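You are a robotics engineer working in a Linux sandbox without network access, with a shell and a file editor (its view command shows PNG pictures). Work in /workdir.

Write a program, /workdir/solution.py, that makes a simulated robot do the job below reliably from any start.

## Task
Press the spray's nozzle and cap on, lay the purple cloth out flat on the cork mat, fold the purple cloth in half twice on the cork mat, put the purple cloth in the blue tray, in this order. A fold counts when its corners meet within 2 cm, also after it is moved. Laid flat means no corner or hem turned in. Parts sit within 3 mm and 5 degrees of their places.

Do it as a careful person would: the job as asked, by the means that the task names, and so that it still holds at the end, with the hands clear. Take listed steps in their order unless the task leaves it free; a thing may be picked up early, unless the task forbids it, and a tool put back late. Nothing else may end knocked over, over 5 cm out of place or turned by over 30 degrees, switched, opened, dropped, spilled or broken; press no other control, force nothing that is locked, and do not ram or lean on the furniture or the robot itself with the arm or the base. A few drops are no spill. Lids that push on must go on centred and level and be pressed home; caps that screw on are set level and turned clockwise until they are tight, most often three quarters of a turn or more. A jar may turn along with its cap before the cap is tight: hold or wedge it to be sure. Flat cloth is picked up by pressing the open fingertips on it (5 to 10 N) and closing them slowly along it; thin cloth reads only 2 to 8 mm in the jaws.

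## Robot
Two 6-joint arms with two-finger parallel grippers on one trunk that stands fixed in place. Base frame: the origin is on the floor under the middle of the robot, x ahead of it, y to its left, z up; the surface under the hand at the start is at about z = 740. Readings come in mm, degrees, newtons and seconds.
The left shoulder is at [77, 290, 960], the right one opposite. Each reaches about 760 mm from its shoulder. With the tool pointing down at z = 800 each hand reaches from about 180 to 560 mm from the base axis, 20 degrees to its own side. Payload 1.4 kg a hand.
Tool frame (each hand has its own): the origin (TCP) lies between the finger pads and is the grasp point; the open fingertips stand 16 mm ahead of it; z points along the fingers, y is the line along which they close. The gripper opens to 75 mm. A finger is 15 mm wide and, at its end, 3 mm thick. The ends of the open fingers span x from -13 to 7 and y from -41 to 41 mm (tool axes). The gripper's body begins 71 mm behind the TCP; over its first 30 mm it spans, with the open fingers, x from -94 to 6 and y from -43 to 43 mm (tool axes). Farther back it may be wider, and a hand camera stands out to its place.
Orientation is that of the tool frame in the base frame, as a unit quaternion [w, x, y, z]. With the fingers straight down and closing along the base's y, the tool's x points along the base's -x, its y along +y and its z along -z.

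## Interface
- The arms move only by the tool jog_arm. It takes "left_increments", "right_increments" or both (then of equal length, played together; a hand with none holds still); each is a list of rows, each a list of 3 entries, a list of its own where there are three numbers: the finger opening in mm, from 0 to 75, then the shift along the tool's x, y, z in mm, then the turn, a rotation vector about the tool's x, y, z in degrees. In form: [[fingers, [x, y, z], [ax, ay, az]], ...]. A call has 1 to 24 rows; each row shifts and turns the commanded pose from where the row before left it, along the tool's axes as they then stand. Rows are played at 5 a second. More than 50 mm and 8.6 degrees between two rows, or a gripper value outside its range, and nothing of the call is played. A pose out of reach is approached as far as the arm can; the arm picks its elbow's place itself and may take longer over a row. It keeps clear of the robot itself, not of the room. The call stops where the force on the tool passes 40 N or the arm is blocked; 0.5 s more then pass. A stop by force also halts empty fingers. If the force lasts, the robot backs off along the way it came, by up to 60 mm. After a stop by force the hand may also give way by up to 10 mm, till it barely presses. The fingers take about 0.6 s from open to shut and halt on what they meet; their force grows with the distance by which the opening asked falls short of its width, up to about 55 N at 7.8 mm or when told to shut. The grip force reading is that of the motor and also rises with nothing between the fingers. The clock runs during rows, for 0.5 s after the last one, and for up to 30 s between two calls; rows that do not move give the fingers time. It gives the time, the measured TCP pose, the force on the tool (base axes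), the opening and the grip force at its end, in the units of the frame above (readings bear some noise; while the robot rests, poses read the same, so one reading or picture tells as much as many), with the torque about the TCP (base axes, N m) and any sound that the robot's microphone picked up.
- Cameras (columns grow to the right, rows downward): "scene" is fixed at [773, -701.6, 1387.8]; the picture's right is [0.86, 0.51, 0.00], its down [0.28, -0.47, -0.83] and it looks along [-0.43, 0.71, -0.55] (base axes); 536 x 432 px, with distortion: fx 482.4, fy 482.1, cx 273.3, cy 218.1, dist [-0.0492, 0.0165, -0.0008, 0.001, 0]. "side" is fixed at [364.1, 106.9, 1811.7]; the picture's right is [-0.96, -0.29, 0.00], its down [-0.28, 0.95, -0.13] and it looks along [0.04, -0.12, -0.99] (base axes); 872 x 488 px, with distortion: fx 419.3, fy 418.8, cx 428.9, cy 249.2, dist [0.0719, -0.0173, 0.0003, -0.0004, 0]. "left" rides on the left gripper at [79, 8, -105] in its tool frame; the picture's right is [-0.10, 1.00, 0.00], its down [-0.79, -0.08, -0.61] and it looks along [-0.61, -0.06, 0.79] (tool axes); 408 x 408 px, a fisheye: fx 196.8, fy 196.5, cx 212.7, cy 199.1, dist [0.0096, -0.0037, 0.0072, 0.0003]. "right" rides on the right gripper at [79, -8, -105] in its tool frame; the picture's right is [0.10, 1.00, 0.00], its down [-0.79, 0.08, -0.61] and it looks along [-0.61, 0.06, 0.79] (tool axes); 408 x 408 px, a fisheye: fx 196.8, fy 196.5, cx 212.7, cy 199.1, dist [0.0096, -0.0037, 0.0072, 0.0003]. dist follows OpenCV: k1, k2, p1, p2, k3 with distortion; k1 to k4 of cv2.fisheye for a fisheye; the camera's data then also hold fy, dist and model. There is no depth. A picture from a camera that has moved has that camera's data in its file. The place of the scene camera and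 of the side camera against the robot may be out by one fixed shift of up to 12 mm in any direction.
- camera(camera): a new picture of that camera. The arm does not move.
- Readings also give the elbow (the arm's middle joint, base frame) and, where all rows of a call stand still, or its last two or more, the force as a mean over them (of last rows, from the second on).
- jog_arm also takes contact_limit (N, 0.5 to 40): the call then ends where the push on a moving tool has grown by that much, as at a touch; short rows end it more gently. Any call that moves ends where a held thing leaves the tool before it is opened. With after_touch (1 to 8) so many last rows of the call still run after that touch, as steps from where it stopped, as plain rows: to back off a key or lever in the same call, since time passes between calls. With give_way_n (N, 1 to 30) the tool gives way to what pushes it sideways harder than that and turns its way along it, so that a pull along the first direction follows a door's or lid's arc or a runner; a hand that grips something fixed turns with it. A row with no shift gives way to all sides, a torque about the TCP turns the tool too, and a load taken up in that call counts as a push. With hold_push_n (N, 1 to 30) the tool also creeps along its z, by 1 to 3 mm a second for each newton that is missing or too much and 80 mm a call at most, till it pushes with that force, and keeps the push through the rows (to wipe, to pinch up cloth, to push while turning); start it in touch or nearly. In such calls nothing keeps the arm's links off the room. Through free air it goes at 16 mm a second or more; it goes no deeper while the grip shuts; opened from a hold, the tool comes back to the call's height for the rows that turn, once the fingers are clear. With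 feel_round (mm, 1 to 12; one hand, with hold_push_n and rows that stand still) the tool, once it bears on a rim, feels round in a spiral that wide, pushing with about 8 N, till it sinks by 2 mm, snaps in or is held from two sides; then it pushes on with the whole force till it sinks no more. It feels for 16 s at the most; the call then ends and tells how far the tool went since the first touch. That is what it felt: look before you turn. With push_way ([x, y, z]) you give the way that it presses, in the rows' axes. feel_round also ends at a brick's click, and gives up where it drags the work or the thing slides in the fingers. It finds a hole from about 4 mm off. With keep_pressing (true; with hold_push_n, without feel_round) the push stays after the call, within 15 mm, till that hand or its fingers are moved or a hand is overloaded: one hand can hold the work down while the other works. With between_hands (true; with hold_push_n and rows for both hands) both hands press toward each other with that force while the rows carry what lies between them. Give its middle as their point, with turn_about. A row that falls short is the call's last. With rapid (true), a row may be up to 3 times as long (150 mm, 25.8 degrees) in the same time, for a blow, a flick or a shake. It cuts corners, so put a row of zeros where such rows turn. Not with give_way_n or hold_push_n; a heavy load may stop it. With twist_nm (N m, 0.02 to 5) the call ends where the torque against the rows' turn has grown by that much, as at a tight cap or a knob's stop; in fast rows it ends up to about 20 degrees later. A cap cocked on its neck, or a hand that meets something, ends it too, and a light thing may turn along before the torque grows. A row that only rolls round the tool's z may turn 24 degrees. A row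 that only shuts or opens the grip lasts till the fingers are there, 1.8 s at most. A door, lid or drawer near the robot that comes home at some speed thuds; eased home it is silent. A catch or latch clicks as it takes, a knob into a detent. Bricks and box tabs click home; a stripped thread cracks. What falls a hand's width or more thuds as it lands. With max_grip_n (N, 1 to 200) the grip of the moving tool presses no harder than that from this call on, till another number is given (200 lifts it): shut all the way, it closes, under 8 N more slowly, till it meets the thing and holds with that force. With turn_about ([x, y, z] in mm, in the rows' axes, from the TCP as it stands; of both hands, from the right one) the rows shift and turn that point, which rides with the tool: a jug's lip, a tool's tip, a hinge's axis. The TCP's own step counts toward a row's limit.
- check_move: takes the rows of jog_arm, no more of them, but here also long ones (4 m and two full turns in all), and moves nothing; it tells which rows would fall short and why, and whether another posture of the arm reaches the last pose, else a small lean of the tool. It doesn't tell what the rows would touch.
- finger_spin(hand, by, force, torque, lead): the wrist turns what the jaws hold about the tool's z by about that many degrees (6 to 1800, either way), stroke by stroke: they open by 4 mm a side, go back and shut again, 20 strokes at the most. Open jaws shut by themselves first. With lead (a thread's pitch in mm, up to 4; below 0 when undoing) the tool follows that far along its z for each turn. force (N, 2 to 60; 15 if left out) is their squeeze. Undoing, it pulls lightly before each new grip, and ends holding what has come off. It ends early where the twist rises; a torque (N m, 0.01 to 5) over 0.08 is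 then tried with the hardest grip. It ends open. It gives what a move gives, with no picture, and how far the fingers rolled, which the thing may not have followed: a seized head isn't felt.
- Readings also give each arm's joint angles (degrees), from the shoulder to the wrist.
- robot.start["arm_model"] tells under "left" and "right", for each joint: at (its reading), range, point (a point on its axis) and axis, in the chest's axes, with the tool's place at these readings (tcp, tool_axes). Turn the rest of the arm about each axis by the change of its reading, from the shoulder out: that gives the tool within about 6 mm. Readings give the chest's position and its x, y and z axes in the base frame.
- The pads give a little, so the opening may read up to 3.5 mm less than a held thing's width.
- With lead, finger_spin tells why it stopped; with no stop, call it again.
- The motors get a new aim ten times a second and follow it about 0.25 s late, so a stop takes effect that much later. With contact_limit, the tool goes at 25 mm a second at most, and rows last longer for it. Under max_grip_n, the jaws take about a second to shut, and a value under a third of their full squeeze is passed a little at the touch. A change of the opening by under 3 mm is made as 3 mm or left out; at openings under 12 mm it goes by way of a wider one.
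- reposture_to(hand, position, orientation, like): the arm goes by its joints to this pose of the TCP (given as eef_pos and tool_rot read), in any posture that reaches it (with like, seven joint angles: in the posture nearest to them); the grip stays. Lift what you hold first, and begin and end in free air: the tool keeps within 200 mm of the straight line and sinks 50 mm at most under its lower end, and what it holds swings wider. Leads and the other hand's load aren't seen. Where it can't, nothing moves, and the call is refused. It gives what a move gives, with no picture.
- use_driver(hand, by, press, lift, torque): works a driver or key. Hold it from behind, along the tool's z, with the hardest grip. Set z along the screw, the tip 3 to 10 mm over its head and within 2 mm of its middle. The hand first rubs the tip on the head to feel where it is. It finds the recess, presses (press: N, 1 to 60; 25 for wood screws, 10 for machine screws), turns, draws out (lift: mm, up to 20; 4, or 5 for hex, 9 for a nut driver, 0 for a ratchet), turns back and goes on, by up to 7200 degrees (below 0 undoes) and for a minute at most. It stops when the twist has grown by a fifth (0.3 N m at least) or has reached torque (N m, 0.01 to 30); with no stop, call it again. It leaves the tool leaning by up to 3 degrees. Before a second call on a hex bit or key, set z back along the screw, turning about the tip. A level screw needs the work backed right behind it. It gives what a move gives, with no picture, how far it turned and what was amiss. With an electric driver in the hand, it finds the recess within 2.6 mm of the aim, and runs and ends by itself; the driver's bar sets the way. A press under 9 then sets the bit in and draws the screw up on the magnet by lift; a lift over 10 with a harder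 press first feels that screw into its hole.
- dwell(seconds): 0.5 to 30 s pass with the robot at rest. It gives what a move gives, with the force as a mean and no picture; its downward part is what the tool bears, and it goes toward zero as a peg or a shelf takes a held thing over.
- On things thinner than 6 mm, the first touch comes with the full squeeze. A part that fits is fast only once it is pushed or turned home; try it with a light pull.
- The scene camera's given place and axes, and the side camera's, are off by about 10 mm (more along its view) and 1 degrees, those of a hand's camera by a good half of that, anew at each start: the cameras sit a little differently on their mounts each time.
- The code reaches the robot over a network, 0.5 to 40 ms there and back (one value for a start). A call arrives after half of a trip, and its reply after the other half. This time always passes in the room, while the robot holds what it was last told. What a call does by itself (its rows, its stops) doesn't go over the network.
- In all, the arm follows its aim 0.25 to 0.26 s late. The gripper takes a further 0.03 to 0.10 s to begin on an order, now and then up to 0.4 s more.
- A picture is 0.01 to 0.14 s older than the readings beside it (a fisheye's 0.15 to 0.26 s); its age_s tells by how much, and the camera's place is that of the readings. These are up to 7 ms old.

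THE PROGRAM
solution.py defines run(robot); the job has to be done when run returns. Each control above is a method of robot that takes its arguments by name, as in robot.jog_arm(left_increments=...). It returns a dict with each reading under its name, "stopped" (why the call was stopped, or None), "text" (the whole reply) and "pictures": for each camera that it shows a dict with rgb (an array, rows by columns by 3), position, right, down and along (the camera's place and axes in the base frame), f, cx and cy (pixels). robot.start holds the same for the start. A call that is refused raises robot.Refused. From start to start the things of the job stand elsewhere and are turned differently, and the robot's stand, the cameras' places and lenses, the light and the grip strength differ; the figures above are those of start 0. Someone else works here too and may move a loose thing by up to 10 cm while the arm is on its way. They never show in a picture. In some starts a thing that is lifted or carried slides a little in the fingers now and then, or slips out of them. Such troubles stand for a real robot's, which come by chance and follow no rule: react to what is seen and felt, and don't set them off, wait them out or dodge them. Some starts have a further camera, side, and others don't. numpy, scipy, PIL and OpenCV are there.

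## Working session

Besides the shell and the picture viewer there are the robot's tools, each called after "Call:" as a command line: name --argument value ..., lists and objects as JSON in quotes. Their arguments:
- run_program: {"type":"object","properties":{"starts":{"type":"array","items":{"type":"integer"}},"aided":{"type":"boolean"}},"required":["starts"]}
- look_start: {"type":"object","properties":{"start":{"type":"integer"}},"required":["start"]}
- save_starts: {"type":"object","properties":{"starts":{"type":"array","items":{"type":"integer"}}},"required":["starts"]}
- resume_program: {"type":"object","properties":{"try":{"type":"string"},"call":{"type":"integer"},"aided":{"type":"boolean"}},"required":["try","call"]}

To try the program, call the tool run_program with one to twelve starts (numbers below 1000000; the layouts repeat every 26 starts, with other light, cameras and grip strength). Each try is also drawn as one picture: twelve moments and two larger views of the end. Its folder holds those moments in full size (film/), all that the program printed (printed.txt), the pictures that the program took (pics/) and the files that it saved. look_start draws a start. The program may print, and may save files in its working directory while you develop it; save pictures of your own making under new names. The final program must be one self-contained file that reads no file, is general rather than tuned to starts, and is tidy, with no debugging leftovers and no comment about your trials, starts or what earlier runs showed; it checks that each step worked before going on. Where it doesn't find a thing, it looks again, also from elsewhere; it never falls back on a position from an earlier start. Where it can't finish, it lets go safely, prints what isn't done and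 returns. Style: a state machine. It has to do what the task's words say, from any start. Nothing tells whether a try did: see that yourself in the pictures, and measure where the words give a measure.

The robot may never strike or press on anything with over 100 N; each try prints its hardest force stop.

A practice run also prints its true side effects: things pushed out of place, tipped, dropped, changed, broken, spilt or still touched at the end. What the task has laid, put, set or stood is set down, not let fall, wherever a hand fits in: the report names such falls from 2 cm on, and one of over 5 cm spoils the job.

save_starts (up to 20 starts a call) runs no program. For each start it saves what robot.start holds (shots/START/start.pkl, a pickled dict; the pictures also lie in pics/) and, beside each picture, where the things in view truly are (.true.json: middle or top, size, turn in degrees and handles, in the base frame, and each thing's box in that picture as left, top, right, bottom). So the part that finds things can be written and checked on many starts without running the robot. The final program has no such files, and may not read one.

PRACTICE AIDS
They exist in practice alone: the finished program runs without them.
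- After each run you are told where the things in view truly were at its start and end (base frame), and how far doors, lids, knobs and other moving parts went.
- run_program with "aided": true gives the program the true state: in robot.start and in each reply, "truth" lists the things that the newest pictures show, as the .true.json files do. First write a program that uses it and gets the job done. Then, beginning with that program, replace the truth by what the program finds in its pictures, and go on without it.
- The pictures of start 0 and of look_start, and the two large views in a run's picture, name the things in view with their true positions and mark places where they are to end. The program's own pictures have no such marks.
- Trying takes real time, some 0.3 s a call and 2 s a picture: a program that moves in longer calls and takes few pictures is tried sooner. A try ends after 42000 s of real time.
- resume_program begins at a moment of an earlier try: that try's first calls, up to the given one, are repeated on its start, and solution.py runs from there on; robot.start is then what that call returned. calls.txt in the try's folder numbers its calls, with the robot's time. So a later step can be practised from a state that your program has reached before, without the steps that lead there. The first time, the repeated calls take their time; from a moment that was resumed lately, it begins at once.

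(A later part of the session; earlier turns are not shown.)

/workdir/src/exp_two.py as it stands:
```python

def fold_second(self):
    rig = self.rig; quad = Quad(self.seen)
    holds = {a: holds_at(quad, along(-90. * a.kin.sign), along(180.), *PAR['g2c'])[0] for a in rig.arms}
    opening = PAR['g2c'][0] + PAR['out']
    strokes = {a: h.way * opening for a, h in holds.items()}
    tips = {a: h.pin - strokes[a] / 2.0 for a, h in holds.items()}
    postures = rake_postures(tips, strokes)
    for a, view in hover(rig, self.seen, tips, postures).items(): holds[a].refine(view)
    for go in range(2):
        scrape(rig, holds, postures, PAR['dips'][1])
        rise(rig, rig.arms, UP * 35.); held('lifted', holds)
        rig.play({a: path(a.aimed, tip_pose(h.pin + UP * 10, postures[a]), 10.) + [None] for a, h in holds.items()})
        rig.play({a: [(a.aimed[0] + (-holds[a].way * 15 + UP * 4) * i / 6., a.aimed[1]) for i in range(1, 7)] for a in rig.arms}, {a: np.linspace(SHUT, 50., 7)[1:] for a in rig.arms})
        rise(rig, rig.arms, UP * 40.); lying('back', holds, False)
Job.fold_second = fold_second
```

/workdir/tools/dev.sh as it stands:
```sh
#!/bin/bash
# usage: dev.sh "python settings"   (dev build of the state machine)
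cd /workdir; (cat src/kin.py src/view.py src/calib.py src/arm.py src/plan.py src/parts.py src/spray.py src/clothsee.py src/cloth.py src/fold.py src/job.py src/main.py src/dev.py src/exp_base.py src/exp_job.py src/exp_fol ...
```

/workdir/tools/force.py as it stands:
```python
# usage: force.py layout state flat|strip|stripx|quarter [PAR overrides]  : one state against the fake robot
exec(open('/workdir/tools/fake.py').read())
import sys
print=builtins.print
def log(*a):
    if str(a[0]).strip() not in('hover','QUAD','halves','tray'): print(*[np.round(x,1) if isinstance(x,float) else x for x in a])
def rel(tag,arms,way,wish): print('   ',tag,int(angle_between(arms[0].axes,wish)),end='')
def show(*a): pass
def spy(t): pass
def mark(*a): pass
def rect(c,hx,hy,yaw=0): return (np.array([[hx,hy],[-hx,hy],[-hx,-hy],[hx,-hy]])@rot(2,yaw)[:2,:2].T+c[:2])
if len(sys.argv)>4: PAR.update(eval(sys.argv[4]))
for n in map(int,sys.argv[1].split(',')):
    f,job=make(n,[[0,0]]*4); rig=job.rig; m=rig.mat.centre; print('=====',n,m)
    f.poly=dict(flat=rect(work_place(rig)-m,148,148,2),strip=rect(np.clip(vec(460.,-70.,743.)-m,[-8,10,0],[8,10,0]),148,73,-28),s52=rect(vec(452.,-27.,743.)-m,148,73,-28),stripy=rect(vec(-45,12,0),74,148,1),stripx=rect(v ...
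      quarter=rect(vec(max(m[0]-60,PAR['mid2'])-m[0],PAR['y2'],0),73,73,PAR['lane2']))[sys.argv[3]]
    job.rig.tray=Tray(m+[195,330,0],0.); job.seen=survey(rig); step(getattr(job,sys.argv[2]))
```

Call:
resume_program --try "061_start3" --call 269 --aided true

```text
start 3: the program ran to its end; ended at 417 s after 31 calls; force stops 0; side effects: none; picture: runs/074_start3/film.png
truly, at the start (base frame, mm): screen spray bottle middle [352.0, -407.0, 797.0], turned -98.0 degrees; black spray nozzle middle [435.0, -234.0, 748.0], turned -66.0 degrees; teal spray cap middle [425.0, -281.0, 753.0], turned -25.0 degrees; purple cloth middle [435.0, 336.0, 760.0], its own corners [[512.0, 374.0, 743.0], [502.0, 288.0, 742.0], [373.0, 289.0, 741.0], [401.0, 379.0, 793.0]], 24% lying open; cork mat top [488.0, -20.0, 743.0], turned -90.0 degrees; blue tray top [683.0, 310.0, 744.0], turned -90.0 degrees; new display middle [441.0, -406.0, 755.0], turned -90.0 degrees; cracked display middle [508.0, -557.0, 775.0], turned -90.0 degrees; blue keypad cover middle [508.0, -583.0, 777.0], turned -90.0 degrees; small parts board middle [513.0, -406.0, 746.0], turned -90.0 degrees
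truly, at the end (base frame, mm): screen spray bottle middle [352.0, -407.0, 797.0], turned -98.0 degrees; black spray nozzle middle [435.0, -234.0, 748.0], turned -66.0 degrees; teal spray cap middle [425.0, -281.0, 753.0], turned -25.0 degrees; purple cloth middle [454.0, -5.0, 747.0], its own corners [[520.0, 141.0, 747.0], [527.0, 130.0, 757.0], [510.0, -150.0, 761.0], [519.0, -149.0, 744.0]], 49% lying open; cork mat top [488.0, -20.0, 743.0], turned -90.0 degrees; blue tray top [683.0, 310.0, 744.0], turned -90.0 degrees; blue tray middle [683.0, 310.0, 755.0], turned -90.0 degrees; small parts board middle [513.0, -406.0, 746.0], turned -90.0 degrees; new display middle [441.0, -406.0, 755.0], turned -90.0 degrees; cracked display middle [508.0, -557.0, 775.0], turned -90.0 degrees; blue keypad cover middle [508.0, -583.0, 777.0], turned -90.0 degrees
```

Call:
resume_program --try "061_start3" --call 269 --aided true

```text
start 3: the program ran to its end; ended at 417 s after 31 calls; force stops 0; side effects: none; picture: runs/075_start3/film.png
truly, at the start (base frame, mm): screen spray bottle middle [352.0, -407.0, 797.0], turned -98.0 degrees; black spray nozzle middle [435.0, -234.0, 748.0], turned -66.0 degrees; teal spray cap middle [425.0, -281.0, 753.0], turned -25.0 degrees; purple cloth middle [435.0, 336.0, 760.0], its own corners [[512.0, 374.0, 743.0], [502.0, 288.0, 742.0], [373.0, 289.0, 741.0], [401.0, 379.0, 793.0]], 24% lying open; cork mat top [488.0, -20.0, 743.0], turned -90.0 degrees; blue tray top [683.0, 310.0, 744.0], turned -90.0 degrees; new display middle [441.0, -406.0, 755.0], turned -90.0 degrees; cracked display middle [508.0, -557.0, 775.0], turned -90.0 degrees; blue keypad cover middle [508.0, -583.0, 777.0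], turned -90.0 degrees; small parts board middle [513.0, -406.0, 746.0], turned -90.0 degrees
truly, at the end (base frame, mm): screen spray bottle middle [352.0, -407.0, 797.0], turned -98.0 degrees; black spray nozzle middle [435.0, -234.0, 748.0], turned -66.0 degrees; teal spray cap middle [425.0, -281.0, 753.0], turned -25.0 degrees; purple cloth middle [454.0, -11.0, 747.0], its own corners [[530.0, 125.0, 745.0], [510.0, 133.0, 766.0], [517.0, -141.0, 766.0], [514.0, -147.0, 744.0]], 48% lying open; cork mat top [488.0, -20.0, 743.0], turned -90.0 degrees; blue tray top [683.0, 310.0, 744.0], turned -90.0 degrees; blue tray middle [683.0, 310.0, 755.0], turned -90.0 degrees; small parts board middle [513.0, -406.0, 746.0], turned -90.0 degrees; new display middle [441.0, -406.0, 755.0], turned -90.0 degrees; cracked display middle [508.0, -557.0, 775.0], turned -90.0 degrees; blue keypad cover middle [508.0, -583.0, 777.0], turned -90.0 degrees
```

```bash
cd /workdir; for r in runs/07[2-5]*; do echo == $r; grep -v "hover\|STATE\|END\|postures\|corner" $r/dev.txt | cut -c1-220 | head -30; done
```

```text
== runs/072_start3
[269] VARIANT {'g2c': (26.0, 18.0)}
[284]    scrape [('l', '[1,1,1]', 2.5, 5), ('r', '[-1,-2,0]', 2.2, 6)]
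[286]     lifted l w2.2 (-1, 15) 0:[-21,-14,-31] 1:[-2,4,1] r w2.0 (-2, 15) 2:[-1,-11,15] 3:[-14,-16,-29]
[290]     back l w50.4 (-1, 15) 0:[6,2,1] 1:[10,14,7] r w49.8 (-2, 15) 2:[9,3,16] 3:[9,-3,1]
[294]    scrape [('l', '[3,-1,1]', 2.5, 4), ('r', '[1,-2,0]', 1.7, 5)]
[296]     lifted l w2.5 (-2, 15) 0:[-26,-17,-31] 1:[-1,1,1] r w1.7 (-1, 16) 2:[-2,-19,12] 3:[-16,-19,-30]
[300]     back l w49.8 (-1, 15) 0:[4,0,1] 1:[12,12,8] r w50.1 (-2, 15) 2:[10,0,18] 3:[10,-6,1]
== runs/073_start3
[269] VARIANT {'g2c': (32.0, 18.0)}
[284]    scrape [('l', '[1,1,0]', 2.8, 5), ('r', '[0,-1,1]', 1.7, 4)]
[286]     lifted l w2.8 (-1, 15) 0:[-2,-12,12] 1:[-2,-3,9] r w1.7 (-2, 15) 2:[-1,-16,14] 3:[-18,-21,-28]
[290]     back l w50.4 (0, 15) 0:[10,-4,6] 1:[9,11,8] r w50.1 (-2, 15) 2:[12,1,17] 3:[14,-7,1]
[294]    scrape [('l', '[2,3,1]', 3.1, 3), ('r', '[-1,0,1]', 6.4, 7)]
[296]     lifted l w3.1 (-2, 15) 0:[-2,-11,12] 1:[-3,1,16] r w2.0 (-1, 15) 2:[-1,-18,18] 3:[-9,-23,-7]
[300]     back l w50.1 (-1, 15) 0:[3,-1,10] 1:[11,9,16] r w49.8 (-2, 15) 2:[12,-2,19] 3:[9,-5,2]
== runs/074_start3
[269] VARIANT {'g2c': (26.0, 18.0), 'dips': (0, 1.7)}
[284]    scrape [('l', '[1,3,1]', 3.1, 3), ('r', '[-2,-4,1]', 1.7, 4)]
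[286]     lifted l w3.1 (-1, 16) 0:[-11,-8,3] 1:[-1,-4,0] r w1.7 (-2, 15) 2:[-1,-10,12] 3:[-14,-12,-30]
[290]     back l w50.1 (0, 15) 0:[2,4,4] 1:[9,2,8] r w50.4 (-3, 15) 2:[15,5,21] 3:[10,-2,1]
[294]    scrape [('l', '[2,4,1]', 2.5, 3), ('r', '[2,-2,1]', 1.7, 4)]
[296]     lifted l w2.5 (-3, 16) 0:[-2,-17,10] 1:[-1,-4,25] r w1.7 (-1, 15) 2:[-2,-12,14] 3:[-19,-17,-31]
[300]     back l w49.6 (-1, 15) 0:[-2,1,4] 1:[9,-6,14] r w49.8 (-2, 15) 2:[8,5,18] 3:[9,-4,1]
== runs/075_start3
[269] VARIANT {'g2c': (27.0, 18.0), 'rake_up': 7.0}
[284]    scrape [('l', '[2,6,1]', 2.2, 7), ('r', '[-1,-4,1]', 2.5, 7)]
[286]     lifted l w2.2 (0, 17) 0:[-21,-13,-31] 1:[0,7,19] r w2.5 (-2, 16) 2:[0,-9,16] 3:[0,5,-4]
[290]     back l w50.1 (-1, 15) 0:[9,-4,3] 1:[13,28,29] r w50.1 (-2, 15) 2:[17,1,25] 3:[14,9,1]
[294]    scrape [('l', '[1,4,1]', 2.0, 8), ('r', '[-1,-3,1]', 3.4, 11)]
[296]     lifted l w2.0 (-1, 16) 0:[-15,-22,-31] 1:[-1,8,20] r w2.8 (-2, 16) 2:[0,-17,10] 3:[-1,-4,-4]
[300]     back l w50.4 (-1, 15) 0:[14,-9,2] 1:[7,11,23] r w49.8 (-1, 15) 2:[17,-2,23] 3:[11,1,1]
```

```bash
cd /workdir; grep -n "def fold_second" -A14 src/job_crease.py; cat > src/exp_old2.py <<'E'
E
sed -n '/^DESCENT/,/^def over_tray/p' src/fold_crease.py | head -n -1 > src/exp_old2.py; sed -n '/def fold_second/,/return self.check_second/p' src/job_crease.py | sed 's/^    //' >> src/exp_old2.py; echo "Job.fold_second=fold_second" >> src/exp_old2.py
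EXTRA="src/exp_classic.py src/exp_two.py" tools/dev.sh "$(cat /tmp/fl);TAG='p';VARIANTS=[dict(g2c=(28.,18.),dips=(0,2.),push=14.,endpush=.15),dict(g2c=(28.,18.),dips=(0,1.3),push=14.,endpush=.15),dict(g2c=(36.,18.),dips=(0,2.),push=12.,endpush=.15)]"
```

```text
226:    def fold_second(self):
227-        """Fold the strip across its middle, and lay it with the new crease toward the tray."""
228-        rig, mat = self.rig, self.rig.mat.centre
229-        draw('fold2')
230-        across = pinch_middle(rig, self.seen, self.left)
231-        lay_folded(rig, [self.left], across, self.LANE, vec(min(mat[0], 470.0) - 20.0, mat[1] + 150.0, MAT_Z), 168.0, 20.0, 8.0, PAR['skew'])
232-        return self.check_second
233-
234-    def neat(self, quad):
235-        """Whether an outline is that of four layers with their corners together."""
236-        return 128.0 < quad.sides.min() and quad.sides.max() < PAR['quarter']
237-
238-    def check_second(self):
239-        self.recheck = self.check_second
240-        self.seen = survey(self.rig)
```

Call:
resume_program --try "061_start3" --call 269 --aided true

```text
start 3: the program ran to its end; ended at 416 s after 31 calls; force stops 0; side effects: none; picture: runs/076_start3/film.png
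truly, at the start (base frame, mm): screen spray bottle middle [352.0, -407.0, 797.0], turned -98.0 degrees; black spray nozzle middle [435.0, -234.0, 748.0], turned -66.0 degrees; teal spray cap middle [425.0, -281.0, 753.0], turned -25.0 degrees; purple cloth middle [435.0, 336.0, 760.0], its own corners [[512.0, 374.0, 743.0], [502.0, 288.0, 742.0], [373.0, 289.0, 741.0], [401.0, 379.0, 793.0]], 24% lying open; cork mat top [488.0, -20.0, 743.0], turned -90.0 degrees; blue tray top [683.0, 310.0, 744.0], turned -90.0 degrees; new display middle [441.0, -406.0, 755.0], turned -90.0 degrees; cracked display middle [508.0, -557.0, 775.0], turned -90.0 degrees; blue keypad cover middle [508.0, -583.0, 777.0], turned -90.0 degrees; small parts board middle [513.0, -406.0, 746.0], turned -90.0 degrees
truly, at the end (base frame, mm): screen spray bottle middle [352.0, -407.0, 797.0], turned -98.0 degrees; black spray nozzle middle [435.0, -234.0, 748.0], turned -66.0 degrees; teal spray cap middle [425.0, -281.0, 753.0], turned -25.0 degrees; purple cloth middle [454.0, -8.0, 747.0], its own corners [[531.0, 129.0, 750.0], [518.0, 126.0, 749.0], [512.0, -146.0, 764.0], [519.0, -150.0, 750.0]], 48% lying open; cork mat top [488.0, -20.0, 743.0], turned -90.0 degrees; blue tray top [683.0, 310.0, 744.0], turned -90.0 degrees; blue tray middle [683.0, 310.0, 755.0], turned -90.0 degrees; small parts board middle [513.0, -406.0, 746.0], turned -90.0 degrees; new display middle [441.0, -406.0, 755.0], turned -90.0 degrees; cracked display middle [508.0, -557.0, 775.0], turned -90.0 degrees; blue keypad cover middle [508.0, -583.0, 777.0], turned -90.0 degrees
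```

Call:
resume_program --try "061_start3" --call 269 --aided true

```text
start 3: the program ran to its end; ended at 417 s after 31 calls; force stops 0; side effects: none; picture: runs/077_start3/film.png
truly, at the start (base frame, mm): screen spray bottle middle [352.0, -407.0, 797.0], turned -98.0 degrees; black spray nozzle middle [435.0, -234.0, 748.0], turned -66.0 degrees; teal spray cap middle [425.0, -281.0, 753.0], turned -25.0 degrees; purple cloth middle [435.0, 336.0, 760.0], its own corners [[512.0, 374.0, 743.0], [502.0, 288.0, 742.0], [373.0, 289.0, 741.0], [401.0, 379.0, 793.0]], 24% lying open; cork mat top [488.0, -20.0, 743.0], turned -90.0 degrees; blue tray top [683.0, 310.0, 744.0], turned -90.0 degrees; new display middle [441.0, -406.0, 755.0], turned -90.0 degrees; cracked display middle [508.0, -557.0, 775.0], turned -90.0 degrees; blue keypad cover middle [508.0, -583.0, 777.0], turned -90.0 degrees; small parts board middle [513.0, -406.0, 746.0], turned -90.0 degrees
truly, at the end (base frame, mm): screen spray bottle middle [352.0, -407.0, 797.0], turned -98.0 degrees; black spray nozzle middle [435.0, -234.0, 748.0], turned -66.0 degrees; teal spray cap middle [425.0, -281.0, 753.0], turned -25.0 degrees; purple cloth middle [451.0, -9.0, 747.0], its own corners [[518.0, 131.0, 744.0], [511.0, 128.0, 749.0], [515.0, -147.0, 760.0], [521.0, -147.0, 744.0]], 49% lying open; cork mat top [488.0, -20.0, 743.0], turned -90.0 degrees; blue tray top [683.0, 310.0, 744.0], turned -90.0 degrees; blue tray middle [683.0, 310.0, 755.0], turned -90.0 degrees; small parts board middle [513.0, -406.0, 746.0], turned -90.0 degrees; new display middle [441.0, -406.0, 755.0], turned -90.0 degrees; cracked display middle [508.0, -557.0, 775.0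], turned -90.0 degrees; blue keypad cover middle [508.0, -583.0, 777.0], turned -90.0 degrees
```

Call:
resume_program --try "061_start3" --call 269 --aided true

```text
start 3: the program ran to its end; ended at 417 s after 31 calls; force stops 0; side effects: none; picture: runs/078_start3/film.png
truly, at the start (base frame, mm): screen spray bottle middle [352.0, -407.0, 797.0], turned -98.0 degrees; black spray nozzle middle [435.0, -234.0, 748.0], turned -66.0 degrees; teal spray cap middle [425.0, -281.0, 753.0], turned -25.0 degrees; purple cloth middle [435.0, 336.0, 760.0], its own corners [[512.0, 374.0, 743.0], [502.0, 288.0, 742.0], [373.0, 289.0, 741.0], [401.0, 379.0, 793.0]], 24% lying open; cork mat top [488.0, -20.0, 743.0], turned -90.0 degrees; blue tray top [683.0, 310.0, 744.0], turned -90.0 degrees; new display middle [441.0, -406.0, 755.0], turned -90.0 degrees; cracked display middle [508.0, -557.0, 775.0], turned -90.0 degrees; blue keypad cover middle [508.0, -583.0, 777.0], turned -90.0 degrees; small parts board middle [513.0, -406.0, 746.0], turned -90.0 degrees
truly, at the end (base frame, mm): screen spray bottle middle [352.0, -407.0, 797.0], turned -98.0 degrees; black spray nozzle middle [435.0, -234.0, 748.0], turned -66.0 degrees; teal spray cap middle [425.0, -281.0, 753.0], turned -25.0 degrees; purple cloth middle [454.0, -6.0, 747.0], its own corners [[527.0, 135.0, 744.0], [520.0, 129.0, 753.0], [512.0, -146.0, 762.0], [520.0, -139.0, 744.0]], 47% lying open; cork mat top [488.0, -20.0, 743.0], turned -90.0 degrees; blue tray top [683.0, 310.0, 744.0], turned -90.0 degrees; blue tray middle [683.0, 310.0, 755.0], turned -90.0 degrees; small parts board middle [513.0, -406.0, 746.0], turned -90.0 degrees; new display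 middle [441.0, -406.0, 755.0], turned -90.0 degrees; cracked display middle [508.0, -557.0, 775.0], turned -90.0 degrees
```

```bash
cd /workdir; for r in runs/07[6-8]*; do echo == $r; grep -v "hover\|STATE\|END\|postures\|corner" $r/dev.txt | cut -c1-220 | head -30; done; EXTRA="src/exp_old2.py" tools/dev.sh "$(cat /tmp/fl);SPY=1;CHECK=('stow_cloth',);PAR.update(want2=4.,skew=16.)"; tools/py tools/force.py 3 fold_second stripy 2>&1 | tail -3
```

```text
== runs/076_start3
[269] VARIANT {'g2c': (28.0, 18.0), 'dips': (0, 2.0), 'push': 14.0, 'endpush': 0.15}
[284]    scrape [('l', '[1,2,1]', 3.1, 4), ('r', '[0,3,1]', 2.0, 5)]
[286]     lifted l w3.1 (-2, 15) 0:[-5,-8,2] 1:[-2,-2,0] r w2.0 (-2, 14) 2:[-1,-6,15] 3:[-22,-16,-30]
[290]     back l w50.4 (0, 15) 0:[6,-4,8] 1:[15,6,4] r w49.8 (-2, 15) 2:[15,9,24] 3:[7,-1,1]
[294]    scrape [('l', '[3,4,1]', 2.2, 3), ('r', '[1,3,4]', 2.2, 12)]
[296]     lifted l w2.2 (-2, 16) 0:[-24,-22,-26] 1:[-2,-8,4] r w2.0 (-1, 14) 2:[0,-12,16] 3:[-8,-18,-2]
[300]     back l w50.4 (-1, 15) 0:[9,-10,7] 1:[13,3,6] r w49.8 (-2, 15) 2:[12,3,21] 3:[8,-4,7]
== runs/077_start3
[269] VARIANT {'g2c': (28.0, 18.0), 'dips': (0, 1.3), 'push': 14.0, 'endpush': 0.15}
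[284]    scrape [('l', '[0,4,2]', 2.2, 3), ('r', '[2,2,1]', 2.2, 6)]
[286]     lifted l w2.2 (-2, 16) 0:[-10,-11,-5] 1:[-2,2,1] r w2.2 (-2, 14) 2:[-1,-6,14] 3:[-2,-14,-1]
[290]     back l w49.6 (0, 15) 0:[8,6,1] 1:[15,14,8] r w49.8 (-2, 15) 2:[13,5,17] 3:[9,0,8]
[294]    scrape [('l', '[1,-1,1]', 2.8, 4), ('r', '[0,0,0]', 3.1, 6)]
[296]     lifted l w1.7 (-3, 15) 0:[-21,-17,-31] 1:[-1,-1,0] r w1.7 (-1, 15) 2:[0,-12,14] 3:[-17,-23,-31]
[300]     back l w50.4 (-1, 15) 0:[9,3,1] 1:[12,10,6] r w49.6 (-2, 15) 2:[11,0,17] 3:[11,-6,1]
== runs/078_start3
[269] VARIANT {'g2c': (36.0, 18.0), 'dips': (0, 2.0), 'push': 12.0, 'endpush': 0.15}
[284]    scrape [('l', '[0,1,1]', 7.3, 5), ('r', '[-2,1,1]', 6.4, 3)]
[286]     lifted l w3.4 (-1, 16) 0:[-2,-18,-2] 1:[-2,-6,9] r w3.4 (-1, 14) 2:[-1,0,22] 3:[-1,-9,-2]
[290]     back l w49.8 (0, 15) 0:[1,-1,1] 1:[7,3,15] r w49.6 (-2, 15) 2:[23,6,26] 3:[27,-3,1]
[294]    scrape [('l', '[1,3,1]', 3.6, 4), ('r', '[-2,1,0]', 6.7, 6)]
[296]     lifted l w3.4 (-3, 16) 0:[-2,-19,4] 1:[-1,-13,9] r w6.7 (-1, 15) 2:[-3,-12,13] 3:[-5,-18,0]
[300]     back l w50.1 (-1, 15) 0:[3,-7,1] 1:[9,0,10] r w49.8 (-2, 15) 2:[12,3,19] 3:[19,-5,1]
   E2 0 -3.5 w 2.5 (0, 30)
   E2 1 -0.5 w 2.5 (0, 30)
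    lay 14    lay 0    lay 0>> fold_second -> check_second cpu 0.8
```

```bash
cd /workdir; ls; wc -l src/*.py
```

```text
__pycache__
pics
runs
shots
solution.py
src
start0
tools
view
   188 src/arm.py
    42 src/arm0.py
   223 src/calib.py
   280 src/cloth.py
   136 src/clothsee.py
    97 src/dev.py
    14 src/dev0.py
    87 src/exp_base.py
   136 src/exp_classic.py
    27 src/exp_damage.py
    42 src/exp_fold.py
   104 src/exp_fold2.py
    21 src/exp_fold3.py
    41 src/exp_job.py
    57 src/exp_lift2.py
    47 src/exp_mount.py
   124 src/exp_old2.py
    27 src/exp_prim.py
    43 src/exp_rake.py
    26 src/exp_rel.py
     7 src/exp_spray.py
    16 src/exp_two.py
   208 src/fold.py
   176 src/fold_crease.py
   176 src/fold_old.py
   302 src/job.py
   301 src/job_crease.py
   302 src/job_old.py
   138 src/kin.py
    26 src/main.py
   182 src/parts.py
   156 src/plan.py
   142 src/slay.py
   247 src/spray.py
    70 src/view.py
  4211 total
```

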